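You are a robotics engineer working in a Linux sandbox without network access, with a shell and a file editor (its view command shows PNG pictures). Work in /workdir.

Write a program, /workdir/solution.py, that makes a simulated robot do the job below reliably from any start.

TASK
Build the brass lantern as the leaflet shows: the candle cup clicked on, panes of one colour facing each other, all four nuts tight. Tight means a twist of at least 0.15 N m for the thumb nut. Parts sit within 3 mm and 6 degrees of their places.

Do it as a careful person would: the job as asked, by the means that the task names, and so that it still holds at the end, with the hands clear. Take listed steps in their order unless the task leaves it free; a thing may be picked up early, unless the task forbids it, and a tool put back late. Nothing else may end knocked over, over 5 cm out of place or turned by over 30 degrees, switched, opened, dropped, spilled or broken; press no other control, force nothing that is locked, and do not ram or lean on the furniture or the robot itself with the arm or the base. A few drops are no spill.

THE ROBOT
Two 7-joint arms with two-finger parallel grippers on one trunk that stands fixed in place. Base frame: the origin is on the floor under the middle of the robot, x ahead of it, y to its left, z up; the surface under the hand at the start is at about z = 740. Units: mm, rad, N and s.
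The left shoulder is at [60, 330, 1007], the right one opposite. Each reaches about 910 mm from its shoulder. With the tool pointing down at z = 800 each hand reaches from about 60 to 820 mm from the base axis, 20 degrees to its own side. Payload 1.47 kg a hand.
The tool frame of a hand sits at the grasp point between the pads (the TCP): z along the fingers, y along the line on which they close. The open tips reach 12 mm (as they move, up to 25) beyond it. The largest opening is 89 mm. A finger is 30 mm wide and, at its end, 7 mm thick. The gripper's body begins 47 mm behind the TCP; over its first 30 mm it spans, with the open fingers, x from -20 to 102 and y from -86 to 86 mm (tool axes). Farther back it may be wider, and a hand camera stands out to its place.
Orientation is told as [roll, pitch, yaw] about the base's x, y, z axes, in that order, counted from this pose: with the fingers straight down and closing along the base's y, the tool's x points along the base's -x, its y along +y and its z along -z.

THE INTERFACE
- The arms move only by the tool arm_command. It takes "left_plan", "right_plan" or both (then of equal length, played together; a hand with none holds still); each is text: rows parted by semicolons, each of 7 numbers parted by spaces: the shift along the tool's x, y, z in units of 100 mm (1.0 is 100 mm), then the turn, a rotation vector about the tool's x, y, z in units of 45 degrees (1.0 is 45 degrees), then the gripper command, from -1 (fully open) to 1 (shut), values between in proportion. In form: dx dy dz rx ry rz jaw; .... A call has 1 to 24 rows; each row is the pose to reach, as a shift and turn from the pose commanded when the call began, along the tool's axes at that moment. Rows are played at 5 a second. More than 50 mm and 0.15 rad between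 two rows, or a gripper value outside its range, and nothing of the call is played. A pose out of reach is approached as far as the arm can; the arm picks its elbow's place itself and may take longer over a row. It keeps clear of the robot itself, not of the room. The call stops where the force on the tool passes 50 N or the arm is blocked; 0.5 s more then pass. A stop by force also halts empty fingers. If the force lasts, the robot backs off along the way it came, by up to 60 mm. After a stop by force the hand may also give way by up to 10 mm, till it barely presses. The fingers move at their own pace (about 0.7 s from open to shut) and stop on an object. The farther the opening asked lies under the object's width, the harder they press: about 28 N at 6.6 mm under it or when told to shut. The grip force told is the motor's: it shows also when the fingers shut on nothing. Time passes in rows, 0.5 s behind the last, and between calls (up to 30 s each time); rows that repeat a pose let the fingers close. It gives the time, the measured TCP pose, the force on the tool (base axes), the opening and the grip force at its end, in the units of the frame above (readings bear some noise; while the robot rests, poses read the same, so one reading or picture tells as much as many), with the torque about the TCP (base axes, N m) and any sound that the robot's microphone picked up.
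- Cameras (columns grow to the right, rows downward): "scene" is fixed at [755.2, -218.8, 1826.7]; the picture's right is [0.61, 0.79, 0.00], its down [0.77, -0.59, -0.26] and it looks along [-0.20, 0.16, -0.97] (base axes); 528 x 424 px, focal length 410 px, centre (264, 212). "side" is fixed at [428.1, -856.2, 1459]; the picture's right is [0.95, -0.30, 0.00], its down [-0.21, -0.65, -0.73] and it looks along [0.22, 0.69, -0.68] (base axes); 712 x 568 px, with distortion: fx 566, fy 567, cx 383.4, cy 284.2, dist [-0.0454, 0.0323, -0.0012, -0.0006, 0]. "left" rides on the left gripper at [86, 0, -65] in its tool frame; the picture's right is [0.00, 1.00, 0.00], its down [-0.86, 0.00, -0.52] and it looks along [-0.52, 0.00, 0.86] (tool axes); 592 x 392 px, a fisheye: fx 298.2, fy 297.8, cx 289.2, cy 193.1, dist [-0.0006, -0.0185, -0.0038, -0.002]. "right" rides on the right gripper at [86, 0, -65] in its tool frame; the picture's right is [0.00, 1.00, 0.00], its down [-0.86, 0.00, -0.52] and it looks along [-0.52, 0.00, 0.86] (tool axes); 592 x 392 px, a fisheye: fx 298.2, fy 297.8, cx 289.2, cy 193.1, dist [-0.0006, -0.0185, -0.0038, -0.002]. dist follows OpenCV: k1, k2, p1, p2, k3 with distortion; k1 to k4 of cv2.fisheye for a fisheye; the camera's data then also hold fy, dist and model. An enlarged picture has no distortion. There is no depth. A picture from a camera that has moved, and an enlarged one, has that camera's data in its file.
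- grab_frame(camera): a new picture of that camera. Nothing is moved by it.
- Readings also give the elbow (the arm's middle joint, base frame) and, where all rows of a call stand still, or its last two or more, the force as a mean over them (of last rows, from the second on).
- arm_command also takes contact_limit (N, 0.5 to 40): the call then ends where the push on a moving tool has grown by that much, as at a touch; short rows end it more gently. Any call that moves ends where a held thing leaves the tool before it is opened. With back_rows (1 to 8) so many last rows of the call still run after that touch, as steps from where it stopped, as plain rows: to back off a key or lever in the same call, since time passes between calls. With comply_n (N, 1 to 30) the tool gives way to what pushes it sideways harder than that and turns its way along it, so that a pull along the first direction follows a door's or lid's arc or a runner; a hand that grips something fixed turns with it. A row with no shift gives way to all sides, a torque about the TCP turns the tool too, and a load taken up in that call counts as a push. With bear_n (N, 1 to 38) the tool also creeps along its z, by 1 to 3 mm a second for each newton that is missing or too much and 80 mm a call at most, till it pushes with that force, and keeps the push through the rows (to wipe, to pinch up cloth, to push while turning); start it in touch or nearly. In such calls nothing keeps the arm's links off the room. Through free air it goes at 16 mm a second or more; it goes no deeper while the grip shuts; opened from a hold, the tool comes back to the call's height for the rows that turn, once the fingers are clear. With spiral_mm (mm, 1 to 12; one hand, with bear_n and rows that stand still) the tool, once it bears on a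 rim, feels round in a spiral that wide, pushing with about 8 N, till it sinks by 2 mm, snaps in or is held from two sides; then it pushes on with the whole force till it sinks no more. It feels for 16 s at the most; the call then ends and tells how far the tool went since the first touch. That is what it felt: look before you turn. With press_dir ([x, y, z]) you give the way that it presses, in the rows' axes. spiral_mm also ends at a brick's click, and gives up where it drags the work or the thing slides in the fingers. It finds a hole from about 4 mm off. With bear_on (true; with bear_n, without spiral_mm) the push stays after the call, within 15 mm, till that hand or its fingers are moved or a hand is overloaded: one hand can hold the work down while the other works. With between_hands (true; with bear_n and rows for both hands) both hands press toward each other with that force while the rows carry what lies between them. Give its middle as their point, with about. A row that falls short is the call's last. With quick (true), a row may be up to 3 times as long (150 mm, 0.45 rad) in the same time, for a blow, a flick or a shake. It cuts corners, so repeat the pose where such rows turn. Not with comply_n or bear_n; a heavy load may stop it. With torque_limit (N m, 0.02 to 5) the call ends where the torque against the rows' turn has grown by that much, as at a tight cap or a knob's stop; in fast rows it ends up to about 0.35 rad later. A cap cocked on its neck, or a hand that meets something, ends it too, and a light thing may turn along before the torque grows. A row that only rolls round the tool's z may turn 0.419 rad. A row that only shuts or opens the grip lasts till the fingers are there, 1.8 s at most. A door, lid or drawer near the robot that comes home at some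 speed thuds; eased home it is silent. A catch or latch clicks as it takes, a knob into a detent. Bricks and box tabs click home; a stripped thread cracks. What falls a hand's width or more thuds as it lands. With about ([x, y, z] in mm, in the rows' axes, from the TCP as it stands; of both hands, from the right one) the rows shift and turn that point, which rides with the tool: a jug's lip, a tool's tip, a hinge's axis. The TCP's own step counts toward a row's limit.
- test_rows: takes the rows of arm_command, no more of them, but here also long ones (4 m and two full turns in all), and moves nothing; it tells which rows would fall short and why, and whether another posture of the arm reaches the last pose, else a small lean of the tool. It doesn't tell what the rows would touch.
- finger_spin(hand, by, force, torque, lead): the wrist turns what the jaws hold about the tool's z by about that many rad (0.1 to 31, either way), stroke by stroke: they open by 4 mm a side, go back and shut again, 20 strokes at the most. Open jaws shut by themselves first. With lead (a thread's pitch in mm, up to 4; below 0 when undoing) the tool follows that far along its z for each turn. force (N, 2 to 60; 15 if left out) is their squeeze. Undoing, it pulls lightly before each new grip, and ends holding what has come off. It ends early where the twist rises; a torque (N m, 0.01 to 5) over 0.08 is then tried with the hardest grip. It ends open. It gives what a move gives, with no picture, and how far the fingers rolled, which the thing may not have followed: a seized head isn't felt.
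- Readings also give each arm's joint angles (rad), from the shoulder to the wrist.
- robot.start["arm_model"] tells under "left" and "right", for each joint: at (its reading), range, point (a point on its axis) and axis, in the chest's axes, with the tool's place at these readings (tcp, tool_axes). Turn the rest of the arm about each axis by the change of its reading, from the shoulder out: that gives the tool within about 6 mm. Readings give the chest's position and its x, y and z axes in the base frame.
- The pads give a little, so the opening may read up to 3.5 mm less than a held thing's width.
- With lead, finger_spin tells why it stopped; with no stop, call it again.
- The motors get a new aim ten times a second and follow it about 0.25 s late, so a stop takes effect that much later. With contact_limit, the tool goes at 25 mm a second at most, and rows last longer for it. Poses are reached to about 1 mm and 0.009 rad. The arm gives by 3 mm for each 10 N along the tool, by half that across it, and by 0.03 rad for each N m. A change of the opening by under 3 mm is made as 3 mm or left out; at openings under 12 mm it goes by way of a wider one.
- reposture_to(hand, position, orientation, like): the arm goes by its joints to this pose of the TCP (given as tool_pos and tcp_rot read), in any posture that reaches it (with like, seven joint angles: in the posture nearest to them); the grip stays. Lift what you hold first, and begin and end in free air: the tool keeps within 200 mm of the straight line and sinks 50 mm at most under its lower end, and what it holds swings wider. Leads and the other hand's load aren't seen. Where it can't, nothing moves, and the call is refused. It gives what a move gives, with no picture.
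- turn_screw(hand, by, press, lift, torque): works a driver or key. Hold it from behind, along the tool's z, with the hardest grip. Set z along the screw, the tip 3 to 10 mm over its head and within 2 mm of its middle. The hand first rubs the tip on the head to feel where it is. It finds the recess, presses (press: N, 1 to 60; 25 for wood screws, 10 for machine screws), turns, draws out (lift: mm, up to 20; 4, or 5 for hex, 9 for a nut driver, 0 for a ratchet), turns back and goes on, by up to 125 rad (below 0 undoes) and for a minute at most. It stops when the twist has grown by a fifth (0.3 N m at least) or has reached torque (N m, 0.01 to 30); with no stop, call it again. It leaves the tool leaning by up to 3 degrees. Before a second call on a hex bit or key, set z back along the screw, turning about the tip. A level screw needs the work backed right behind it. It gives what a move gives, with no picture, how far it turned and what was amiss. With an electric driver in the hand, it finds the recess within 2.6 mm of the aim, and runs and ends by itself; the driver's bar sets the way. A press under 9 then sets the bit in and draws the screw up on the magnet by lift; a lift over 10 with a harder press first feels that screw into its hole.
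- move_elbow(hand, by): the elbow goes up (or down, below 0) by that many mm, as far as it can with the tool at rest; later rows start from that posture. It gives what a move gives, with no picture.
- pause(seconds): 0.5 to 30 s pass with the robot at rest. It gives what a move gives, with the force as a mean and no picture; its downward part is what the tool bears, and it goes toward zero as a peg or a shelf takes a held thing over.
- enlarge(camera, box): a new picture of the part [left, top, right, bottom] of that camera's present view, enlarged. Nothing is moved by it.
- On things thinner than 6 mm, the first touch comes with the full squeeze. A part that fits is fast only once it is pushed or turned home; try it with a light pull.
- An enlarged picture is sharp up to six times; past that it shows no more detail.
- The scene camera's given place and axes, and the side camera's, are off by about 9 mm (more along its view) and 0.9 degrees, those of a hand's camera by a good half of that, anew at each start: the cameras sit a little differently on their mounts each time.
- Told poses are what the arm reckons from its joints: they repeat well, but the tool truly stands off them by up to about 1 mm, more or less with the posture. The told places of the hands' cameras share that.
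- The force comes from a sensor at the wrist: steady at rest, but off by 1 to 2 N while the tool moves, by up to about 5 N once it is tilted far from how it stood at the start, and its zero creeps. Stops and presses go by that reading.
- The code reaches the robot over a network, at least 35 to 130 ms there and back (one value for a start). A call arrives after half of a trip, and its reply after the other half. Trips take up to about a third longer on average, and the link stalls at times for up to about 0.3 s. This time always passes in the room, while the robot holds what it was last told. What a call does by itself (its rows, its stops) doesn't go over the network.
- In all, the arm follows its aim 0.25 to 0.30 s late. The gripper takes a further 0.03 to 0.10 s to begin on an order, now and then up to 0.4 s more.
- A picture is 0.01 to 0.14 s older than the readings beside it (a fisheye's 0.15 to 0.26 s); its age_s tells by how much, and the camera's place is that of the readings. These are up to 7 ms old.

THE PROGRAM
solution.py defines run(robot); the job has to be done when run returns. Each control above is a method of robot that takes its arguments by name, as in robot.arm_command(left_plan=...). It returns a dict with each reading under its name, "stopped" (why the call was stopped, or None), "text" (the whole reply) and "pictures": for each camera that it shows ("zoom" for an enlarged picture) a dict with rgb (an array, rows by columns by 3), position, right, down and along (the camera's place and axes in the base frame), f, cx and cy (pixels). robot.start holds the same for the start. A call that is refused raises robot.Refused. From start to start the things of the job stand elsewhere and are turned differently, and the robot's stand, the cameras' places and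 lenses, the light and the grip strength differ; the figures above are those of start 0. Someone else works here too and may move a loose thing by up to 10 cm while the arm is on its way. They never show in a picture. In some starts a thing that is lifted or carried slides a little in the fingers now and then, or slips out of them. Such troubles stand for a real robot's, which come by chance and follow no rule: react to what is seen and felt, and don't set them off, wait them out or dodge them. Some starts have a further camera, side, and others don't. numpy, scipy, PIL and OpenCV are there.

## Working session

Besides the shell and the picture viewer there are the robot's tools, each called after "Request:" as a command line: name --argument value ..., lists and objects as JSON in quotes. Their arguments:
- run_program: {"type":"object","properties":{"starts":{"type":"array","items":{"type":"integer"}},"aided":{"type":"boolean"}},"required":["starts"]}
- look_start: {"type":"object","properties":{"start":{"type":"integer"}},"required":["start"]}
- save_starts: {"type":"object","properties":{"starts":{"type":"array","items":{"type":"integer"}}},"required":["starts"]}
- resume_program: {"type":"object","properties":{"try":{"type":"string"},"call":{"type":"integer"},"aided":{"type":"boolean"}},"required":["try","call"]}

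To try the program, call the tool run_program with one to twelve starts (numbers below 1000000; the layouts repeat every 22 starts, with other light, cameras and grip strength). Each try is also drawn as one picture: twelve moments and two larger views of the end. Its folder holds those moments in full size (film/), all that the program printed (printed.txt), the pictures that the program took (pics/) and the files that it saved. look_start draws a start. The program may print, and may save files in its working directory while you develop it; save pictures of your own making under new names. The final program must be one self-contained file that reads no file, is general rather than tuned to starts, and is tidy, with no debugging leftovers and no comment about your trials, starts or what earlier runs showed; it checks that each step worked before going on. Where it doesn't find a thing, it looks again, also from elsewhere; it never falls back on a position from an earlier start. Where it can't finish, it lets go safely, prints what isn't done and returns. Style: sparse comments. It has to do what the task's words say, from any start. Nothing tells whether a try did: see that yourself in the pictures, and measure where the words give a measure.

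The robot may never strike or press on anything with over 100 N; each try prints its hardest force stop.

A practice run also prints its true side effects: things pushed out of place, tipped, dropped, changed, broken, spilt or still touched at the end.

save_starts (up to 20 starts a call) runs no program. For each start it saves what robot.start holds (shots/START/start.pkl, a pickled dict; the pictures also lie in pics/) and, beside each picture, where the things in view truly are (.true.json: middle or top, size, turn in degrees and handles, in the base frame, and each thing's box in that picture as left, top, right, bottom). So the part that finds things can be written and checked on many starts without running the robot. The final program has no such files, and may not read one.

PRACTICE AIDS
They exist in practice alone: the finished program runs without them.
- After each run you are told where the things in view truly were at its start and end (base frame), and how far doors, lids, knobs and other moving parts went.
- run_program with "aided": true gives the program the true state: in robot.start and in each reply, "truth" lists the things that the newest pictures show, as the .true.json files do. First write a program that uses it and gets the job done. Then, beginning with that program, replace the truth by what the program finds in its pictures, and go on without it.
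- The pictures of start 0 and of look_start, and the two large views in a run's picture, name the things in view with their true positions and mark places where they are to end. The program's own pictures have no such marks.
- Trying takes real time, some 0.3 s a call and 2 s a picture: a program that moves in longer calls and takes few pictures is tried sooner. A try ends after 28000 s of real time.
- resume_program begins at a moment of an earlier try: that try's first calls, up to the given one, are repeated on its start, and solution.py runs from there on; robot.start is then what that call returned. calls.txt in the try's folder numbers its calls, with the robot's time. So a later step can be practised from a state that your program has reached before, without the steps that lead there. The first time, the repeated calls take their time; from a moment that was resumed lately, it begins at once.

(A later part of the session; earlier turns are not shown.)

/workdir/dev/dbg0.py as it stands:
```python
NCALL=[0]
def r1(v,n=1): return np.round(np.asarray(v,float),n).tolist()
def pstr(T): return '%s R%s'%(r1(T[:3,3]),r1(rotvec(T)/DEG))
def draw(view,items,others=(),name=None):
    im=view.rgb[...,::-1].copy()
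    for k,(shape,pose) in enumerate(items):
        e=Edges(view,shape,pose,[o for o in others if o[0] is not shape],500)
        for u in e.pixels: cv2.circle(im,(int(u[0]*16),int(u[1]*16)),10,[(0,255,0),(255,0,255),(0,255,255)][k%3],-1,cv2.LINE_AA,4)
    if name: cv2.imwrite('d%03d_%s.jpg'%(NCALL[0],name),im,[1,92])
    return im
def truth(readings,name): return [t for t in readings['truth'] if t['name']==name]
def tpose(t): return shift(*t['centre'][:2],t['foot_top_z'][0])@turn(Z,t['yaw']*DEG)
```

```bash
cd /workdir; wc src/*.py; ls dev; cat dev/build.sh; cat src/f_find.py
```

```text
    83    251   1933 src/a_base.py
    82    498   4009 src/b_shape.py
   140    870   6056 src/c_parts.py
   216   1292  11049 src/d_fit.py
   242   1401  11432 src/e_hand.py
   333   2146  17466 src/f_find.py
   227   1849  13178 src/g_plan.py
   979   5862  51002 src/h_job.py
  2302  14169 116125 total
ba.py
build.sh
cam.py
d1.py
d2.py
d3.py
d4.py
dbg.py
dbg0.py
dims.py
e1.py
e10.py
e11.py
e12.py
e13.py
e14.py
e15.py
e2.py
e3.py
e4.py
e5.py
e6.py
e7.py
e8.py
e9.py
ed.py
fast.py
inject.py
lg.py
m.py
off.py
ortho.py
p1.py
pn.py
t1.py
t10.py
t11.py
t12.py
t13.py
t14.py
t15.py
t16.py
t17.py
t18.py
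t19.py
t2.py
t20.py
t21.py
t22.py
t23.py
t24.py
t25.py
t26.py
t27.py
t28.py
t29.py
t3.py
t30.py
t31.py
t32.py
t34.py
t35.py
t36.py
t37.py
t38.py
t4.py
t40.py
t41.py
t42.py
t43.py
t44.py
t45.py
t46.py
t47.py
t48.py
t5.py
t50.py
t51.py
t52.py
t53.py
t54.py
t55.py
t56.py
t57.py
t58.py
t59.py
t6.py
t60.py
t61.py
t62.py
t7.py
t8.py
t9.py
trace.py
x0.py
x1.py
#!/bin/bash
cd /workdir; if [ -n "$1" ]; then cat src/*.py dev/dbg.py dev/trace.py dev/$1.py > solution.py; else cat src/*.py > solution.py; fi; python3 -m py_compile solution.py && wc -l solution.py
# ---------------------------------------------------------------- finding things

# How each kind can rest: (tilt, the turn about the vertical after which it looks the same), in degrees.
RESTS = {
    "foot": [(0, 90)], "lantern": [(0, 360)], "roof": [(0, 90)],
    "cup": [(0, 0), (180, 0), (90, 360)], "candle": [(0, 0), (90, 360)], "post": [(0, 90), (90, 180)],
    "panel": [(0, 180), (90, 180)], "pane": [(0, 180), (90, 180)], "nut": [(0, 0), (180, 0), (90, 360), (143.6, 360)],
}
ROUND, SHEETS, TRAYS = ("cup", "candle", "nut"), ("panel", "pane"), ("board", "rack")
WORK_AREA = np.array([(440, -720), (900, 580)], float)


class Part:
    """A loose part is propped if it leans on others. One in the lantern has a seat, in the foot's frame,
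    and stands by rise over it; the cup and the nuts are home only once they are fast."""

    def __init__(self, kind, colour, pose=np.eye(4), shape=None):
        self.kind, self.colour, self.pose, self.shape = kind, colour, pose, shape or SHAPES[kind]
        self.score, self.propped, self.seat, self.rise, self.fast = 0.0, False, None, 0.0, False

    def at(self, pose):
        return Part(self.kind, self.colour, pose, self.shape)

    @property
    def middle(self):
        return apply(self.pose, self.shape.middle)

    @property
    def corners(self):
        return apply(self.pose, self.shape.corners)

    @property
    def feet(self):
        """The corners that it can rest on."""
        return apply(self.pose, self.shape.feet)

    @property
    def home(self):
        return self.seat is not None and self.rise == 0 and (self.fast or self.kind not in ("cup", "nut"))

    @property
    def flipped(self):
        return self.pose @ frame(self.shape.middle) @ turn(X, np.pi) @ frame(-self.shape.middle)

    @property
    def gripped(self):
        """The pose once the fingers have shut: a sheet that leans in its slot straightens."""
        leans = self.kind in SHEETS and self.pose[2, 2] > 0.985 and not self.propped
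        return upright(self.pose, 7) if leans else self.pose

    @property
    def twins(self):
        """The poses that describe the part equally well; sheets and posts have no top end of their own."""
        return [T for T in (self.pose, self.flipped) if T[2, 2] > -0.5] if self.kind in (*SHEETS, "post") else [self.pose]

    def distance(self, points):
        return self.shape.distance(apply(inv(self.pose), points))

    def tint(self, views, others):
        """The share of the part's rim that has its colour in the views."""
        shares = []
        for view in views:
            points = Edges(view, self.shape, self.pose, [(part.shape, part.pose) for part in others]).points
            if len(points) > 5:
                rgb = lookup(view.image(0), view.project(points + 2.5 * unit(self.middle - points)))
                shares += list(colours(rgb, view.table)[self.colour])
        return np.mean(shares or [0])

    def spill(self, views, others):
        """The share of a band round the part's outline that has its colour too, other parts aside."""
        shares = []
        for view in views:
            gap = cv2.distanceTransform(1 - view.silhouette(self.shape, self.pose).astype(np.uint8), cv2.DIST_L2, 5)
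            band = abs(gap * norm(view.eye - self.middle) / view.focal[0] - 2.5) < 1.5
            for other in others:
                if other.colour == self.colour and norm(other.middle - self.middle) < other.shape.radius + 60:
                    band &= ~view.silhouette(other.shape, other.pose)
            shares += list(colours(view.image(0)[band], view.table)[self.colour])
        return np.mean(shares or [0])

    def fit(self, views, others, spread, pivot=None):
        """A fit to the views; spread is along and about the pivot's axes, upright ones if none is given."""
        if pivot is None:
            pivot = frame(self.middle) @ turn(Z, heading(self.pose[:3, 0]))
        spread = np.array(spread, float)
        if self.kind in ROUND:
            spread[3:][abs(self.pose[:3, 2] @ pivot[:3, :3]) > 0.9] = 0
        hiding = [(part.shape, part.pose) for part in others if part is not self]
        return Fit(self.shape, self.pose, views, hiding, spread, pivot)


def resting(part, tilt, yaw):
    """The pose that has the part's middle over the origin and its lowest point at height 0."""
    T = turn(Z, yaw * DEG) @ turn(X, tilt * DEG) @ shift(*-part.shape.middle)
    return shift(z=-apply(T, part.shape.feet)[:, 2].min()) @ T


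def rests(part):
    if part.kind in TRAYS:
        return [resting(part, 0, yaw) for yaw in range(-20, 21, 2)]
    step = min(400 / part.shape.radius, 24)
    return [resting(part, tilt, yaw) for tilt, period in RESTS[part.kind] for yaw in np.arange(0, period or 1, step)]


def table_colour(views):
    grid = np.mgrid[500:820:8, -600:500:8, TABLE:TABLE + 1].reshape(3, -1).T
    pixels = [view.project(grid) for view in views]
    seen = np.vstack([lookup(view.image(0), p[view.inside(p)]) for view, p in zip(views, pixels)])
    seen = seen[np.argsort((seen[:, 0] + 8) / (seen[:, 1] + 8))]
    return np.median(seen[len(seen) // 20:len(seen) // 3], 0)


def colours(rgb, table):
    """Which pixels have which colour, judged against the table's own."""
    r, g, b = np.moveaxis(np.log((rgb + 8) / (table + 8)), -1, 0)
    warm, red = r - b, r - g
    return {
        "brass": (warm > 1.08) & (red < 0.27 + 0.22 * warm) & (red > 0.12 + 0.17 * warm),
        "orange": (warm > 0.8) & (red > 0.3 + 0.21 * warm) & (r > -0.05),
        "dark": (warm > 0.5) & (red > 0.2 + 0.27 * warm) & (r < -0.1),
        "white": (warm > 0.25) & (warm < 0.68) & (red < 0.08 + 0.5 * warm) & (r > 0.1),
        "blue": (warm < 0.55) & (red > 0.09 + 0.5 * warm),
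        "wood": (warm > 0.68) & (warm < 1.08) & (red < 0.2 + 0.3 * warm),
        "table": (abs(warm) < 0.17) & (abs(red - 0.5 * warm) < 0.07),
    }


class Survey:
    """For each point of a grid over the table, the share of the views that show each colour there."""
    STEP, RISE = 3, 6

    def __init__(self, views, area):
        self.views = views
        (x0, y0), (x1, y1) = area
        self.grid = np.moveaxis(np.mgrid[x0:x1:self.STEP, y0:y1:self.STEP], 0, -1)
        self.layers, self.labels = {}, []
        for view in views:
            masks = colours(view.image(0), view.table)
            self.names = list(masks)
            label = np.select(list(masks.values()), range(2, len(masks) + 2), 1).astype(np.uint8)
            label[~view.inside(np.moveaxis(np.indices(label.shape)[::-1], 0, -1))] = 0
            label[view.silhouette(*view.fingers[0])] = 0
            self.labels.append(label)

    def level(self, z):
        return max(round((z - TABLE - 2) / self.RISE), 0)

    def share(self, colour, level):
        if level not in self.layers:
            points = np.dstack([self.grid, np.full(self.grid.shape[:2], TABLE + 2 + level * self.RISE)])
            seen = np.array([cv2.remap(label, view.project(points).astype(np.float32), None, cv2.INTER_NEAREST)
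                             for view, label in zip(self.views, self.labels)])
            count = np.float32(0.7) + (seen > 0).sum(0, np.float32)
            self.layers[level] = {name: (seen == i + 2).sum(0, np.float32) / count for i, name in enumerate(self.names)}
        return self.layers[level][colour]

    def covered(self, parts, margin):
        """The cells of the grid that lie under or near the parts."""
        mask = np.zeros(self.grid.shape[:2], np.uint8)
        for part in parts:
            mask |= self.cells(part.corners)
        return cv2.distanceTransform(1 - mask, cv2.DIST_L2, 5) <= margin / self.STEP

    def table_outline(self):
        """The corners of the table, as far as the views show it."""
        top = cv2.morphologyEx((self.share("table", 0) > 0.5).astype(np.uint8), cv2.MORPH_OPEN, np.ones((5, 5), np.uint8))
        return cv2.convexHull(self.grid[top > 0].astype(np.float32))[:, 0]

    def cells(self, outline):
        mask = np.zeros(self.grid.shape[:2], np.uint8)
        cells = np.round((outline[:, :2] - self.grid[0, 0]) / self.STEP).astype(np.int32)
        return cv2.fillConvexPoly(mask, cv2.convexHull(cells[:, ::-1].copy()), 1)

    def table_top(self, outline, parts):
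        """Places on the table, and how far each is from its edge and from things that are no part of the job."""
        top = (self.share("table", 0) > 0.3) | self.covered(parts, 30)
        top = cv2.morphologyEx(top.astype(np.uint8), cv2.MORPH_CLOSE, np.ones((9, 9), np.uint8))
        margins = cv2.distanceTransform(np.pad(top * self.cells(outline), 1), cv2.DIST_L2, 5)[1:-1:2, 1:-1:2] * self.STEP
        places = self.grid[::2, ::2][margins > 0]
        return np.c_[places, np.full(len(places), TABLE)], margins[margins > 0]

    def match(self, shape, shares, pose):
        """How well the colour fills the part's outline, and stops there, at each place of the grid."""
        points = apply(pose, shape.points[np.linspace(0, len(shape.points) - 1, 61).astype(int)])
        outward = points - apply(pose, shape.middle)
        total = 0
        for weight, probes in ((1, points - 2.5 * unit(outward)), (-0.7, points + 7 * unit(outward * [1, 1, 0]))):
            for probe in probes:
                cells = -np.round(probe[:2] / self.STEP).astype(int)
                total = total + weight * np.roll(shares(self.level(probe[2])), cells, (0, 1))
        return total / len(points)

    def find(self, sample, count, known, outline):
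        """Sightings of parts like the sample that are not among the known ones, till so many are sure."""
        poses = [shift(z=TABLE if sample.kind in TRAYS else TABLE + 5) @ pose for pose in rests(sample)]
        free = ~self.covered([part for part in known if part.colour == sample.colour], 5)
        shares = lru_cache(lambda level: self.share(sample.colour, level) * free)
        matches = np.array([self.match(sample.shape, shares, pose) for pose in poses])
        best = matches.max(0) * free * self.cells(outline) * np.interp(self.grid[..., 0], (810, 920), (1, 0.4))
        found = []
        for _ in range(count + 12):
            cell = np.unravel_index(best.argmax(), best.shape)
            if best[cell] < 0.06 or sum(part.score > 0.38 + 0.5 * best[cell] for part in found) >= count:
                break
            near = norm(self.grid - self.grid[cell], axis=2)
            scores, places = matches[:, near < 10], self.grid[near < 10]
            guesses = [sample.at(shift(*places[scores[i].argmax()]) @ poses[i])
                       for i in np.argsort(-scores.max(1))[:None if sample.kind in ROUND else 4]]
            part = self.confirm(guesses, known + found)
            if part:
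                part.score += 0.5 * best[cell]
                found.append(part)
                best[self.covered([part], 6)] = 0
            best[near < 18] = 0
        return sorted(found, key=lambda part: -part.score)

    def unexplained(self, colour, known):
        """The shares of a colour at all levels, leaving out what the known parts show or hide."""
        rest = copy(self)
        rest.layers, rest.labels = {}, [label.copy() for label in self.labels]
        for (view, label), part in product(zip(self.views, rest.labels), known):
            if part.kind not in TRAYS:
                label[view.silhouette(part.shape, part.pose) & ((label != self.names.index(colour) + 2) | (part.colour == colour))] = 0
        return np.dstack([rest.share(colour, level) for level in range(self.level(TABLE + 230))])

    def tumbled(self, sample, hints, known, outline):
        """Parts like the sample in any pose, as when one leans on others; hints are parts found at rest."""
        volume, spacing = self.unexplained(sample.colour, known), np.array([self.STEP, self.STEP, self.RISE])
        origin, shape = np.r_[self.grid[0, 0], TABLE + 2], sample.shape
        points = shape.points[np.linspace(0, len(shape.points) - 1, 61).astype(int)] - shape.middle
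        probes = np.vstack([points - 2.5 * unit(points), points + 7 * unit(points)])

        def match(places, turns):
            at = places[:, None] + probes @ turns.transpose(0, 2, 1)
            shares = map_coordinates(volume, np.moveaxis((at - origin) / spacing, -1, 0), order=1, mode="nearest")
            return shares @ np.repeat((1, -0.7), 61) / 61 - 0.03 * np.maximum(TABLE - 1 - at[:, :61, 2].min(1), 0)

        peaks = gaussian_filter(np.maximum(volume - 0.4, 0), shape.radius / 4 / spacing) * self.cells(outline)[..., None]
        guesses = [hint.pose for hint in hints]
        for _ in range(4):
            place = origin + spacing * np.unravel_index(peaks.argmax(), peaks.shape)
            peaks[norm(self.grid - place[:2], axis=2) < shape.radius + 10] = 0
            if len(self.showing(place)) > 2:
                guesses += [T @ shift(*-shape.middle) for T in swarm(match, place, shape.radius)]
        found, lean = [], min(250 / shape.radius, 8)
        for guess in map(sample.at, guesses):
            views = self.showing(guess.middle)
            fit = guess.fit(views, known, (3, 3, 3, lean, lean, lean), guess.pose @ frame(shape.middle))
            part = sample.at(fit.search(2.5, 600).refine((2.5, 1.5, 1)).pose)
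            part.score = fit.score + 0.5 * match(part.middle[None], part.pose[None, :3, :3])[0] - 0.06
            part.score, part.propped = part.score - 0.03 * max(sunk(part, known) - 2.5, 0), True
            if fit.score > 0.25 and len(views) > 2:
                found.append(part)
        return found

    def showing(self, point, within=np.inf):
        """The nearest views that have the point in them."""
        views = [view for view in self.views if view.inside(view.project(point), 15) and norm(view.eye - point) < within]
        return sorted(views, key=lambda view: norm(view.eye - point))[:5]

    def confirm(self, guesses, known):
        guesses = [guess for guess in guesses if not any(overlap(guess, part) for part in known)]
        if not guesses:
            return None
        part = likeliest(guesses, self.showing(guesses[0].middle), known, (2.5, 1.5, 1))
        return part if part.score > 0.2 else None


def swarm(match, place, radius, groups=8, size=300):
    """Well matching poses near a place; the groups narrow down apart, so that look-alike poses survive."""
    turns = Rotation.from_quat(RANDOM.normal(size=(groups * size, 4)))
    places = place + RANDOM.normal(size=(groups * size, 3)) * radius / 5
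    for width in np.geomspace(radius / 6, 0.6, 14):
        order = np.argsort(-match(places, turns.as_matrix()).reshape(groups, size))
        parents = np.repeat(order[:, :size // 30] + size * np.arange(groups)[:, None], 30)
        noise = RANDOM.normal(size=(len(parents), 6)) * width
        noise[::30] = 0
        places, turns = places[parents] + noise[:, :3], Rotation.from_rotvec(noise[:, 3:] * 2 / radius) * turns[parents]
    return [frame(p, R) for p, R in zip(places[::size], turns.as_matrix()[::size])]


def ground(points, known):
    """The height of the table, or of the board or rack on it, under each point."""
    level = np.array(points) * [1, 1, 0] + [0, 0, TABLE + 4]
    height = np.full(len(level), TABLE)
    for tray in known:
        if tray.kind in TRAYS:
            size = tray.shape.corners.max(0)[:2]
            height[(abs(apply(inv(tray.pose), level)[:, :2]) < size).all(1)] = BOARD
    return height


def sunk(part, known):
    return (ground(part.feet, known) - part.feet[:, 2]).max() if part.kind not in TRAYS else 0


def likeliest(guesses, views, known, reaches):
    """Sets each guess on the ground and fits it; one that lies across an edge may lean."""
    fits = []
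    for guess in guesses:
        heights = ground(guess.feet, known) if guess.kind not in TRAYS else np.array([TABLE])
        across = np.ptp(heights) > 0
        if not across or abs(sunk(guess, known)) > 2.5:
            guess.pose = shift(z=heights.mean() - guess.feet[:, 2].min()) @ guess.pose
        lean = 220 / guess.shape.radius if across else 2.5 if guess.kind in SHEETS else 1
        turned = min(200 / guess.shape.radius, 8)
        fits.append(guess.fit(views, known, (3, 3, 3 if across else 1, lean, lean, turned)).search(reaches[0], 400))
    parts = []
    for fit in sorted(fits, key=lambda fit: -fit.score)[:4]:
        part = guesses[0].at(fit.refine(reaches).pose)
        if part.kind in TRAYS:
            part.pose = shift(*part.pose[:2, 3], TABLE) @ turn(Z, heading(part.pose[:3, 0]))
        free = not any(overlap(part, other) for other in known)
        part.score = free * (fit.score - 0.03 * max(abs(sunk(part, known)) - 2.5, 0))
        parts.append(part)
    return max(parts, key=lambda part: part.score)


def overlap(a, b):
    if b.kind == "board" and a.kind in ("nut", "cup"):
        return norm(apply(inv(b.pose), a.middle)[:2] - RING) < 16
    if norm(a.middle - b.middle) > a.shape.radius + b.shape.radius or (a.kind in TRAYS) != (b.kind in TRAYS):
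        return False
    points = a.middle + 0.7 * (apply(a.pose, a.shape.points[::5]) - a.middle)
    return (b.distance(points) < (-1 if b.kind == "foot" else 1)).mean() > 0.15


STOCK = {("board", "wood"): 1, ("rack", "wood"): 1, ("foot", "brass"): 1, ("roof", "brass"): 1, ("post", "dark"): 4,
         ("candle", "white"): 1, ("pane", "blue"): 2, ("pane", "orange"): 2, ("panel", "brass"): 4,
         ("cup", "brass"): 1, ("nut", "brass"): 4}
LOOKALIKES = ("cup", "nut")
```

```bash
cd /workdir; cat dev/t53.py; echo ------; cat dev/t62.py; echo ------; cat dev/off.py; echo -----; cat dev/ed.py
```

```text
exec(open('/workdir/dev/off.py').read())
run='025_start83'
b=state(run,'reg755'); print(ST['extra'])
vs=[pic(run,n,b) for n in ST['extra']]
iv=[pic(run,n,b) for n in (757,759,761)]
b.look_round=lambda *a:iv
p=Part('nut','brass'); p.pose=frame(np.array([623,-470,754])-p.shape.middle); got=b.inspect([p]); print([(q.score,pstr(q.pose)) for q in got],p.score)
b.parts.append(p); b.tries=0
step=b.due[0]; print(step.kind)
t=time.time(); print('way_in',b.way_in(p,seats_of(step)),time.time()-t)
w=b.way_aside(p,b.hands); print(w and (w[0].name,pstr(w[1].pose),w[1].opening,pstr(w[2])),time.time()-t)
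p.pose=w[2]
print('way_in',b.way_in(p,seats_of(step)),time.time()-t)
w=b.way_aside(p,b.hands); print(w and (w[0].name,pstr(w[1].pose),w[1].opening,pstr(w[2])),time.time()-t)
p.pose=w[2]
w=b.way_in(p,seats_of(step)); print(w and (w[0].name,pstr(w[1].pose),w[1].opening,pstr(w[2])),time.time()-t)
------
exec(open('/workdir/dev/off.py').read())
D=pickle.load(open('/workdir/v/wick.pkl','rb'))
b=Builder.__new__(Builder)
ims=[]
for r,n,vd,T,o,t in D:
    v=View.__new__(View); v.__dict__=vd; p=Part('candle','white',T); b.parts=[p]+[Part(*x) for x in o]
    if p.pose[2,2]<-.5: p.pose=p.flipped
    ctl=[b.wick_sign(v,p.pose@shift(*d)) for d in ((4,0),(0,4),(-4,0),(0,-4))] if p.pose[2,2]>.5 else []
    print(r,n,'tilt %3.0f'%(np.arccos(np.clip(T[2,2],-1,1))/DEG),'up %.1f flip %.1f'%(b.wick_sign(v,p.pose),b.wick_sign(v,p.flipped)),r1(ctl),t[-40:])
------
import glob,os,time,pickle,sys
src=''.join(open(f).read() for f in sorted(glob.glob('/workdir/%s/*.py'%os.environ.get('SRC','src'))))
os.chdir('/workdir/v')
exec(compile(src,'/workdir/v/all.py','exec')); open('/workdir/v/all.py','w').write(src)
exec(open('/workdir/dev/dbg0.py').read())
KIND={'lantern foot':'foot','short candle':'candle','corner post':'post','pierced panel':'panel','orange pane':'pane','blue pane':'pane','domed roof':'roof','candle cup':'cup'}
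def load(run):
    pics,tr=pickle.load(open(f'/workdir/runs/{run}/survey.pkl','rb'))
    T={}
    for t in tr: T[(t['name'],*t['centre'])]=t
    f=f'/workdir/runs/{run}/mount.pkl'
    if not os.path.exists(f):
        m={}
        for h in pics:
            t0=time.time(); m[h]=calibrate([View(p,np.eye(4)) for p in pics[h]]); print(run,h,pstr(m[h]),round(time.time()-t0,1),'s')
        pickle.dump(m,open(f,'wb'))
    m=pickle.load(open(f,'rb'))
    return {h:[View(p,m[h]) for p in pics[h]] for h in pics},list(T.values())
RUNS=[os.path.basename(os.path.dirname(f)) for f in sorted(glob.glob('/workdir/runs/*/survey.pkl'))]
def rect(v,F,ra,rb,res,grid=10):
    A,B=np.meshgrid(np.arange(ra[0],ra[1],res),np.arange(rb[1],rb[0],-res))
    u=v.project(apply(F,np.dstack([A,B,0*A]))).astype(np.float32)
    im=cv2.remap(v.rgb[...,::-1].copy(),u[...,0],u[...,1],cv2.INTER_CUBIC); o=im.copy()
    for x in np.arange(np.ceil(ra[0]/grid)*grid,ra[1],grid):
        c=int(round((x-ra[0])/res)); cv2.line(o,(c,0),(c,9999),(0,255,0))
        if round(x/grid)%2==0:
            for q in(im,o): cv2.putText(q,'%g'%x,(c+1,10),0,.35,(255,255,255))
    for y in np.arange(np.ceil(rb[0]/grid)*grid,rb[1],grid):
        c=int(round((rb[1]-y)/res)); cv2.line(o,(0,c),(9999,c),(0,255,0))
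        if round(y/grid)%2==0:
            for q in(im,o): cv2.putText(q,'%g'%y,(1,c-1),0,.35,(255,255,255))
    return cv2.addWeighted(im,.8,o,.2,0)
def tile(ims,cols,out):
    H=max(i.shape[0] for i in ims);W=max(i.shape[1] for i in ims)
    o=np.zeros((H*((len(ims)+cols-1)//cols),W*cols,3),np.uint8)
    for k,i in enumerate(ims): o[k//cols*H:k//cols*H+i.shape[0],k%cols*W:k%cols*W+i.shape[1]]=i
    cv2.imwrite(out,o)
import json
class Stub: pass
_tr=open('/workdir/dev/trace.py').read(); import pickle as _pk; NCALL=[0]; MISHAP=[]
exec(_tr[_tr.index('def _enc'):])
def state(run,tag): return restore(None,f'{run}/st_{tag}.pkl')
def picfile(run,n):
    fs=[f for f in sorted(glob.glob(f'/workdir/runs/{run}/pics/*.png'),key=lambda f:int(f.split('/')[-1].split('_')[0])) if '/000_' not in f]
    rows=[l.split() for l in open(f'/workdir/runs/{run}/views.txt')]
    return {int(r[0]):(f,r[1],float(r[2])) for r,f in zip(rows[::-1],fs[::-1])}[n]
def pic(run,n,b):
    f,name,opening=picfile(run,n); d=json.load(open(f[:-3]+'json')); d['rgb']=cv2.imread(f)[...,::-1].copy()
    for k in('position','right','down','along','dist'):
        if k in d: d[k]=np.array(d[k])
    hand=b.hands[name=='right']; v=View(d,hand.lens,hand.mount,opening,hand.table); v.n=n
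    return v
def draw2(view,items,size=None,others=()):
    im=view.rgb[...,::-1].copy()
    for k,(shape,pose) in enumerate(items):
        for u in Edges(view,shape,pose,others,500).pixels: cv2.circle(im,(int(u[0]*16),int(u[1]*16)),10,[(0,255,0),(255,0,255)][k%2],-1,cv2.LINE_AA,4)
    return cv2.resize(im,(size,size*im.shape[0]//im.shape[1]),interpolation=cv2.INTER_AREA) if size else im
-----
def sub(p,*pairs):
    p='/workdir/'+p; s=open(p).read()
    for a,b in pairs:
        assert s.count(a)==1,(p,a,s.count(a))
        s=s.replace(a,b)
    open(p,'w').write(s)
def between(p,a,b,new):
    p='/workdir/'+p; s=open(p).read(); i=s.index(a); j=s.index(b,i) if b else len(s)
    open(p,'w').write(s[:i]+new+s[j:])
```

```bash
cd /workdir; sed -n 1,490p src/h_job.py
```

```text
# ---------------------------------------------------------------- the job

# The height over the table of each part's underside where it meets the lantern, and where it ends.
HEIGHTS = {
    "cup": (33, FLOOR_Z), "candle": (51, 36), "post": (ROD_TOP_Z, FLOOR_Z), "panel": (POST_TOP_Z, FLOOR_Z),
    "pane": (POST_TOP_Z, FLOOR_Z + 36), "roof": (ROD_TOP_Z, POST_TOP_Z), "nut": (ROD_TOP_Z, ROOF_TOP_Z),
}
OVER_RODS = ROD_TOP_Z + 14
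SIDES = [turn(Z, k * np.pi / 2) @ shift(y=50) for k in range(4)]
Step = namedtuple("Step", "kind colour place")
STEPS = ([Step("cup", "brass", np.eye(4)), Step("candle", "white", np.eye(4))]
         + [Step("post", "dark", shift(*rod)) for rod in RODS]
         + [Step("panel", "brass", side) for side in SIDES]
         + [Step("pane", colour, side) for colour, side in zip(("blue", "orange") * 2, SIDES)]
         + [Step("roof", "brass", np.eye(4))]
         + [Step("nut", "brass", shift(*rod)) for rod in RODS])
NUDGES = [(0, 0), (0, 0), (1.3, 0), (-1.3, 0), (0, 1.3), (0, -1.3)]
PITCH = 1.0
# A nut is tight at 0.15 N m. Twice that is asked for, and less only if the pads slip before they get there.
TWISTS = (0.3,) * 4 + (0.22,) * 3
# With a safe grip on a panel the hand would meet the candle. So it slides this far alone, or its pane pushes it home.
PANEL_GAP = 8


def seats_of(step):
    return alike(step.kind, shift(z=HEIGHTS[step.kind][1]) @ step.place)


def fills(part, step):
    return part.kind == step.kind and part.seat is not None and norm((part.seat - step.place)[:2, 3]) < 1


class Builder:
    def __init__(self, robot):
        self.robot, self.readings = robot, dict(robot.start)
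        self.hands = [Hand(robot, name, self.readings) for name in ("left", "right")]
        self.parts, self.refuted, self.pushed = [], [], []
        self.tries = self.misses = self.searches = 0
        self.outline = self.places = self.margins = self.site = None

    def loose(self, kind, colour=None):
        return [part for part in self.parts
                if part.kind == kind and part.seat is None and colour in (None, part.colour)]

    @property
    def foot(self):
        return self.loose("foot")[0]

    @property
    def built(self):
        return [part for part in self.parts if part.seat is not None]

    @property
    def undone(self):
        return [step for step in STEPS if not any(part.home and fills(part, step) for part in self.built)]

    @property
    def due(self):
        """The steps of the leaflet's first unfinished stage; their order is free."""
        undone = self.undone
        return [step for step in undone if step.kind == undone[0].kind]

    @property
    def slots(self):
        return [rack.pose @ shift(x, y, BOARD - TABLE) @ turn(Z, np.pi / 2) for rack in self.loose("rack") for x, y in HOLDERS]

    @property
    def carrier(self):
        return next((hand for hand in self.hands if hand.load), None)

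    def other(self, hand):
        return self.hands[hand is self.hands[0]]

    def besides(self, *parts):
        return [part for part in self.parts if part not in parts]

    # ------------------------------------------------------------ moving about

    def room(self, hand, T):
        others = self.besides(hand.load)
        gap = clearance(hand.load.shape, T @ hand.in_hand, others) if hand.load else np.inf
        openings = {round(hand.opening)} if hand.load else {0, round(hand.width), round(hand.opening)}
        return min(gap, *(clearance(gripper_shape(opening), T, others) for opening in openings))

    def lifted(self, hand, T, level):
        """The pose raised till nothing of the hand or its load is under the level."""
        points = [apply(T, gripper_shape(round(opening)).corners) for opening in (hand.opening, hand.width)]
        if hand.load:
            points.append(apply(T @ hand.in_hand, hand.load.shape.corners))
        return hand.within_reach(shift(z=max(level - np.vstack(points)[:, 2].min(), 0)) @ T)

    def on_own_side(self, hand, T):
        beyond = (self.foot.pose[1, 3] - apply(T, [(0, 0, 0), (0, 0, -247)])[:, 1]) * hand.side
        return beyond.max() < 90

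    def park(self, hand):
        if hand.role != "parked":
            self.travel(hand, tool_pose((350, 440 * hand.side, 1020), 0.5 * hand.side), "parked")

    def travel(self, hand, goal, role="working"):
        """Only one hand works over the table at a time."""
        other = self.other(hand)
        if role == "working" and not (other.role == "watching" and self.on_own_side(hand, goal)):
            self.park(other)
        hand.role = role
        if hand.wound(role == "working"):
            high = self.lifted(hand, hand.aim, 1000)
            if high[2, 3] > hand.aim[2, 3] + 10:
                stopped = hand.move(high)
                self.check(hand, stopped != SHORT and stopped)
            self.check(hand, hand.unwind())
        self.check(hand, hand.move(*self.route(hand, goal), still=2))

    def route(self, hand, goal):
        """Poses that lead to the goal clear of all that is known. A load is carried no higher than it need be."""
        poses, heights = [hand.aim, *hand.path([goal], 35, 0.11)], []
        for T in poses:
            if hand.load and T is not poses[0] and T is not poses[-1]:
                T = shift(z=min(hand.aim[2, 3], goal[2, 3]) - T[2, 3]) @ T
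            for level in range(800 if self.parts else 920, 1000, 20):
                high = self.lifted(hand, T, level)
                if self.room(hand, high) > 13:
                    break
            heights.append(high[2, 3])
        heights = np.minimum(np.maximum.accumulate(heights), np.maximum.accumulate(heights[::-1])[::-1])
        poses = [hand.within_reach(shift(z=height - T[2, 3]) @ T) for T, height in zip(poses, maximum_filter1d(heights, 3))]
        return [T for T in poses if min(norm(T - hand.aim), norm(T - goal)) > 0.05] + [goal]

    def check(self, hand, stopped=None):
        part = hand.load
        if part:
            if stopped:
                hand.grip(0)
            part.pose = hand.pose @ hand.in_hand
            if hand.opening < 0.3 * hand.grasp.width:
                hand.load = None
                raise Mishap(f"the {part.kind} slipped out of the fingers", part)
        if stopped:
            near = min(self.besides(part, *self.built), key=lambda other: other.distance(hand.pose[None, :3, 3]), default=None)
            raise Mishap(f"the {hand.name} hand was stopped: {stopped}", None if stopped == SHORT else near)

    def feel(self, hand, goal, slow=(0,), force=4):
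        """A straight move that ends at a touch; it goes slowly round the given distances from its end.

        Tells how far short of the goal the touch was."""
        way = goal[:3, 3] - hand.aim[:3, 3]
        left, poses = norm(way), []
        while left > 0 or not poses:
            ahead = min([left - mark - 5 for mark in slow if left > mark - 4] + [40])
            left = max(left - max(ahead, 2.5), 0)
            poses.append(frame(goal[:3, 3] - unit(way) * left, goal[:3, :3]))
        hand.play(poses[:24], contact_limit=force)
        self.check(hand)
        return (goal[:3, 3] - hand.pose[:3, 3]) @ unit(way)

    def sink(self, hand, level, slow, force):
        return self.feel(hand, shift(z=level - hand.aim[2, 3]) @ hand.aim, slow, force)

    def withdraw(self, hand):
        """Straight up, till the hand and its load are clear of the lantern and of what else is near."""
        near = [part.corners[:, 2].max() for part in self.besides(hand.load)
                if norm((part.middle - hand.aim[:3, 3])[:2]) < part.shape.radius + 20]
        goal = self.lifted(hand, hand.aim, max(near + [BOARD + 20]) + 14)
        if hand.load and goal[2, 3] > hand.aim[2, 3] + 20:
            self.weigh(hand, 12)
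        if norm(goal - hand.aim) > 1:
            self.check(hand, hand.move(goal, stride=20 if hand.load else 30, still=2))

    # ------------------------------------------------------------ looking

    def look_from(self, hand, T, detail=None):
        for _ in range(10):
            T = hand.within_reach(T)
            if not self.parts or self.room(hand, T) > 25:
                break
            T = shift(z=20) @ T
        self.travel(hand, T)
        return hand.picture(detail, 15)

    def tour(self, hand, turned=0):
        return [self.look_from(hand, viewpoint(at, swing + turned, raised)) for at, swing, raised in VIEWPOINTS[hand.name]]

    def look_round(self, point, swings=(-100, -35, 35, 100), detail=None):
        hand = self.carrier or min(self.hands, key=lambda hand: norm(point - hand.shoulder) - 80 * (hand.role == "working"))
        hand.width = hand.width if hand.load else WIDEST
        bearing = hand.bearing(frame(point)) / DEG
        return [self.look_from(hand, viewpoint(point, bearing + swing, 20 - abs(swing) / 7, 270), detail) for swing in swings]

    def lacking(self, kind, colour):
        return STOCK[kind, colour] - sum((part.kind, part.colour) == (kind, colour) for part in self.parts)

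    def missing(self):
        return [Part(*sort) for sort in STOCK if self.lacking(*sort)]

    def take_stock(self):
        views = []
        for hand in self.hands:
            own = self.tour(hand)
            hand.mount = calibrate(own, hand.lens)
            for view in own:
                view.pose = view.told @ hand.mount
            hand.table = table_colour(own)
            for view in own:
                view.table = hand.table
            views += own
        survey = Survey(views, WORK_AREA)
        self.outline = survey.table_outline()
        self.register(survey)
        self.places, self.margins = survey.table_top(self.outline, self.parts)
        self.search(views)

    def register(self, survey, after_mishap=False):
        """Forgets the loose parts that the survey doesn't show in their places, and finds the missing ones."""
        for part in self.besides(self.carrier and self.carrier.load, *self.built):
            views = survey.showing(part.middle, 420)
            if len(views) < 2:
                continue
            if part.kind == "foot":
                self.find_lantern(survey)
            elif not self.refit(part, views, (2.5, 1.5, 1), 0.3) or part.tint(views, self.parts) < 0.12:
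                self.parts.remove(part)
        doubtful, close = [], self.past_lantern(survey) if after_mishap else []
        self.look_into_seats(close)
        for sample in self.missing():
            count = self.lacking(sample.kind, sample.colour)
            found = survey.find(sample, count + (sample.kind in LOOKALIKES), self.parts, self.outline)
            if after_mishap and sample.kind in HEIGHTS:
                former = [part for part in self.refuted[-1:] if part.kind == sample.kind]
                found += survey.tumbled(sample, found[:3] + former, self.parts, self.outline)
                found += self.on_lantern(sample, close)
            elif sample.kind not in LOOKALIKES:
                self.admit([part for part in found if part.score > 0.55])
            doubtful += [part for part in found if part.tint(survey.showing(part.middle), self.parts) > 0.25]
        for _ in range(12):
            doubtful = sorted(filter(self.wanted, doubtful), key=lambda part: -part.score)
            if doubtful:
                rivals = [part for part in doubtful if norm(part.middle - doubtful[0].middle) < doubtful[0].shape.radius]
                doubtful = [part for part in doubtful if part not in rivals]
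                self.admit(self.inspect(rivals))

    def inspect(self, rivals):
        """The sightings of one place that enlarged pictures bear out; one that has led to a mishap counts for less."""
        views = self.look_round(rivals[0].middle, (-70, 0, 70), np.vstack([part.corners for part in rivals]))
        kinds = {part.kind for part in rivals}
        for sample in self.missing() if kinds & {*LOOKALIKES} else ():
            if sample.kind in {*LOOKALIKES} - kinds:
                rivals.append(sample.at(frame(rivals[0].middle - sample.shape.middle)))
        for part in rivals:
            self.refit(part, views, (2.5, 1.5, 1, 0.6), 0)
            part.score *= np.interp(part.tint(views, self.parts), (0.1, 0.6), (0, 1))
            part.score -= 0.04 * (part.propped + min(self.mishaps_at(part), 2))
            if part.kind in LOOKALIKES:
                part.score += 0.12 - 0.45 * part.spill(views, self.parts)
        return [part for part in rivals if part.score > 0.35]

    def mishaps_at(self, part):
        return sum(norm(old.middle - part.middle) < 6 for old in self.refuted)

    def past_lantern(self, survey):
        """The views of the lantern, without its own edges."""
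        lantern, views = self.lantern, survey.showing(self.foot.middle)
        return [view.ignoring(lantern.shape, lantern.pose) for view in views if len(views) > 2]

    def look_into_seats(self, views):
        """A missing part may have fallen into a place of its own."""
        for step in self.due if views else ():
            part, seat = Part(step.kind, step.colour), seats_of(step)[0]
            if self.lacking(step.kind, step.colour) and not any(fills(other, step) for other in self.built):
                fit = self.seat_fit(part, seat, views)
                if fit.score > 0.2 and part.at(fit.pose).tint(views, self.parts) > 0.4:
                    self.parts.append(part)
                    self.seat(part, seat, fit.pose)

    def on_lantern(self, sample, views):
        """Parts that lie on the foot or the roof, where their colour hardly gives them away."""
        if sample.kind in ("post", "pane") or not views:
            return []
        base = self.foot.pose @ shift(z=ROOF_TOP_Z if sample.kind == "nut" else FLOOR_Z)
        fits = [sample.at(base @ shift(*0.6 * rod) @ pose).fit(views, self.parts, (11, 11, 0.5, 1, 1, 4)).search(3)
                for rod in RODS for pose in rests(sample) if sample.kind != "roof"]
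        fits = [sample.at(fit.pose).fit(views, self.parts, (2, 2, 2, 5, 5, 4)).search(2, 600).search(1.2, 400).refine()
                for fit in sorted(fits, key=lambda fit: -fit.score)[:10]]
        found = [sample.at(fit.pose) for fit in fits]
        for part, fit in zip(found, fits):
            part.score, part.propped = fit.score + 0.15, True
        return [part for part in found if part.score > 0.4]

    def wanted(self, part):
        return self.lacking(part.kind, part.colour) and not any(overlap(part, old) for old in self.parts)

    def admit(self, found):
        for part in filter(self.wanted, sorted(found, key=lambda part: -part.score)):
            slot = self.slot_of(part)
            if slot is not None:
                part.pose, part.propped = slot, False
            self.parts.append(part)
            if part.propped:
                self.note_seat(part)

    def note_seat(self, part):
        """Tells a part that stands in a seat from a loose one."""
        entry, height = HEIGHTS[part.kind]
        for step, pose in product(self.due, part.twins):
            seat = min(seats_of(step), key=lambda seat: norm(rotvec(inv(self.foot.pose @ seat) @ pose)))
            offset = inv(self.foot.pose @ seat) @ pose
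            if (step[:2] == (part.kind, part.colour) and norm(offset[:2, 3]) < 3 and norm(rotvec(offset)) < 0.2
                    and offset[2, 3] < entry - height - 3):
                self.seat(part, seat, pose)

    def seat(self, part, seat, pose):
        rise = (pose - self.foot.pose @ seat)[2, 3]
        part.seat, part.rise = seat, rise * (rise > 2.5 + PANEL_GAP * (part.kind == "panel"))
        part.pose = self.foot.pose @ shift(z=part.rise) @ seat

    def seat_fit(self, part, seat, views):
        """The best fit of the part in the seat, at any height."""
        entry, height = HEIGHTS[part.kind]
        fits = [part.at(self.foot.pose @ shift(z=rise) @ seat).fit(views, self.besides(part), (0.5, 0.5, 1.5, 0.3, 0.3, 1))
                for rise in np.arange(0, entry - height - 2, 4)]
        if fits[0].search(1, 200).refine().score > 0.45 and part.kind != "nut":
            return fits[0]
        return max([fits[0]] + [fit.search(1, 200).refine() for fit in fits[1:]], key=lambda fit: fit.score)

    def seen_in(self, part, seat, views):
        """Whether the views show the part in the seat; notes how far down it is."""
        fit = self.seat_fit(part, seat, views)
        if fit.score > 0.25:
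            self.seat(part, seat, fit.pose)
        return fit.score > 0.25

    def slot_of(self, part):
        """The pose in which a sheet that is in a slot of the rack would stand straight."""
        for slot, pose in product(self.slots, part.twins) if part.kind in SHEETS else ():
            offset = inv(slot) @ pose
            if norm(offset[:3, 3] * [1, 1.6, 1]) < 9 and abs(offset[0, 0]) > 0.98 and offset[2, 2] > 0.97:
                return slot @ turn(Z, np.pi * (offset[0, 0] < 0))
        return None

    def search(self, views):
        """Looks over the whole table again, from other places, while parts are missing."""
        for turned in RANDOM.uniform(15, 40, 2) * (1, -1):
            if self.missing() and not self.carrier and self.searches < 7:
                views = views[-11:] + [view for hand in self.hands for view in self.tour(hand, turned)]
                if self.searches and any(sample.kind in LOOKALIKES for sample in self.missing()):
                    self.parts = self.besides(*(part for kind in LOOKALIKES for part in self.loose(kind)))
                self.register(Survey(views, WORK_AREA), bool(self.loose("foot")))
                self.searches = self.searches + 1 if self.missing() else 0
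        if self.missing():
            self.refuted = []

    def refit(self, part, views, reaches, least):
        """Corrects a loose part's pose, if the views show it near there."""
        slot, others = self.slot_of(part), self.besides(part)
        if slot is not None:
            seen = part.at(slot).fit(views, others, (1, 0.4, 0.4, 4, 0.3, 0.3), slot @ shift(z=7))
            seen.search(reaches[0]).refine(reaches[1:])
        elif part.propped:
            seen = part.fit(views, others, (2, 2, 1.5, 2, 2, 2)).search(reaches[0]).refine(reaches[1:])
            seen.score -= 0.03 * max(sunk(part.at(seen.pose), others) - 2.5, 0)
        else:
            rolled = [part.at(frame(part.middle) @ pose) for pose in rests(part)] if part.kind in LOOKALIKES else []
            seen = likeliest([part.at(part.pose), *rolled], views, others, reaches)
        part.score, part.pose = seen.score, seen.pose if seen.score > least else part.pose
        return seen.score > least

    def sight_rack(self, view, slot):
        """Measures the rack's place near a slot; tells by how much it was off."""
        rack = self.loose("rack")[0]
        fit = rack.fit([view], self.parts, (2, 2, 0.3, 0.05, 0.05, 0.5), frame(slot[:3, 3])).search(1.5).refine()
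        if fit.score < 0.25:
            raise Mishap("the rack is not where it was", rack)
        change, rack.pose = fit.pose @ inv(rack.pose), fit.pose
        return change

    def sight(self, hand, part):
        """Brings a part's pose up to date from a close picture."""
        if part.seat is not None:
            return self.sight_lantern(hand.picture(self.foot.corners))
        slot = self.slot_of(part)
        view = hand.picture(part.corners, 22 if slot is None else 45)
        if slot is not None:
            part.pose = self.sight_rack(view, slot) @ slot
        if not self.refit(part, [view], (2, 1.3, 0.8, 0.5), 0.4 if slot is None else 0.25):
            raise Mishap(f"the {part.kind} is not where it was", part)
        if part.kind == "candle" and self.wick_sign(view, part.flipped) > self.wick_sign(view, part.pose):
            part.pose = part.flipped

    def wick_sign(self, view, pose):
        """Over 0 if the view shows a wick on a candle in that pose, under 0 if it shows that there is none."""
        fit = Part("wick", "white", pose).fit([view], self.parts, (0.5, 0.5, 0.5, 0, 0, 0)).search(0.6, 400)
        return sum(e.agreement(0.1).sum() - 0.2 * len(e.index) for e, _ in fit.edges(100))

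    def sight_thread(self, hand, seat):
        """The roof has play on the rods, so a nut is aimed by its own rod."""
        rod = Part("thread", "brass", self.foot.pose @ shift(*seat[:2, 3]))
        fit = rod.fit([hand.picture(rod.corners, 25)], self.parts, (1.2, 1.2, 0.3, 0, 0, 0)).search(1).refine()
        if fit.score > 0.25:
            self.foot.pose = fit.pose @ shift(*-seat[:2, 3])

    @property
    def lantern(self):
        shape = merged([(self.foot.shape, np.eye(4))] + [(part.shape, shift(z=part.rise) @ part.seat) for part in self.built])
        return Part("lantern", "brass", upright(self.foot.pose, 100), shape)

    def lantern_in(self, views):
        """The foot's pose as the views show it, with all that is on it."""
        fit = self.lantern.fit(views, self.besides(self.foot, *self.built), (2.5, 2.5, 1.2, 0.3, 0.3, 1.5))
        if fit.search(2).refine().score < 0.3:
            raise Mishap("the lantern is not where it was", self.foot)
        return fit.pose

    def sight_lantern(self, *views):
        self.foot.pose = self.lantern_in(views)
        for part in self.built:
            part.pose = self.foot.pose @ shift(z=part.rise) @ part.seat

    def find_lantern(self, survey):
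        try:
            self.sight_lantern(*survey.showing(self.foot.middle))
        except Mishap:
            for found in survey.find(self.lantern, 1, self.besides(self.foot, *self.built), self.outline):
                turned = heading(found.pose[:3, 0]) - heading(self.foot.pose[:3, 0])
                self.foot.pose = found.pose @ turn(Z, wrap(turned, np.pi / 2) - turned)
                self.sight_lantern(*survey.showing(self.foot.middle))

    def tied(self, view):
        """The view, shifted so that it shows the lantern where another view did."""
        view.pose = self.foot.pose @ inv(self.lantern_in([view])) @ view.pose
        return view

    def sight_load(self, views, hand):
        """Measures how the part lies in the fingers."""
        part, tool = hand.load, views[0].tool
        part.pose = tool @ hand.in_hand
        near, far = (part.fit(views, self.built, spread, tool @ shift(z=12)).search(spread[0]).search(1.5).refine()
                     for spread in ((1.5, 0.15, 3, 0.3, 1.5, 0.4), (5, 0.2, 8, 0.5, 6, 0.6)))
        fit = far if far.score > near.score + 0.05 else near
        if fit.score < 0.2:
            raise Mishap(f"the {part.kind} is not seen in the fingers")
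        part.pose, hand.grasp = fit.pose, hand.grasp._replace(pose=inv(fit.pose) @ tool)

    def second_view(self, hand, points):
        """The other hand's view of the lantern, from across the first hand's line of sight."""
        other = self.other(hand)
        poses = lookouts(other, self.foot.pose)
        along = abs(unit(((poses @ LENS)[:, :3, 3] - self.foot.middle) * [1, 1, 0]) @ hand.aim[:3, 0])
        away = norm(poses[:, :3, 3] - other.aim[:3, 3], axis=1)
        spines = [apply(T, np.outer(np.arange(0, 301, 50), -Z)) for T in (hand.aim, *poses)]
        apart = np.array([cdist(spines[0], spine).min() for spine in spines[1:]])
        best = (other.strain(poses) + 2 * np.maximum(along - 0.75, 0) + np.minimum(away, 30) / 200
                + np.maximum(240 - apart, 0) / 40).argmin()
        if away[best] > 20:
            self.travel(other, poses[best], "watching")
        view = other.picture(points)
        view.fingers.append((gripper_shape(round(hand.opening)), hand.pose))
        return view

    # ------------------------------------------------------------ picking and placing

    def easiest(self, part, targets, rises, by=None, obstacles=None, **wishes):
        """The (hand, grasp, target) that takes the part to one of the targets most easily, or None."""
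        ways, first, by = [], part.pose, by or self.hands
        for hand, part.pose in [(hand, first) for hand in self.hands if hand.load is part] or product(by, part.twins):
            way = hand in by and plan(hand, part, targets, rises, obstacles or self.parts, tries=self.tries, **wishes)
            if way:
                ways.append((way[0] + 0.1 * (hand.role != "working"), part.pose, (hand, *way[1:])))
        _, part.pose, way = min(ways, key=lambda way: way[0], default=(0, first, None))
        return way

    def take(self, part, choose):
        """Grips the part by the grasp that choose gives; tells the hand and the part's target."""
        for lenience in (1, 2, 3):
            way = choose()
            if not way:
                raise NoWay(f"no grasp suits the {part.kind}", part)
            hand, grasp, target = way
            if hand.load:
                return hand, target
            hand.width = grasp.opening
            self.travel(hand, part.gripped @ grasp.pose @ shift(z=-HOVER))
            self.sight(hand, part)
            goal = part.gripped @ grasp.pose
            change = inv(hand.aim) @ goal @ shift(z=-HOVER)
            near = norm(change[:3, 3]) < 12 * lenience and norm(rotvec(change)) < 0.17 * lenience
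            if near and np.isfinite(hand.strain(goal)) and approach_room(grasp.opening, goal, self.parts) > 1.5:
                break
        else:
            raise Mishap(f"the {part.kind}'s pose is unclear", part)
        self.close_in(hand, part, grasp)
        return hand, target
```

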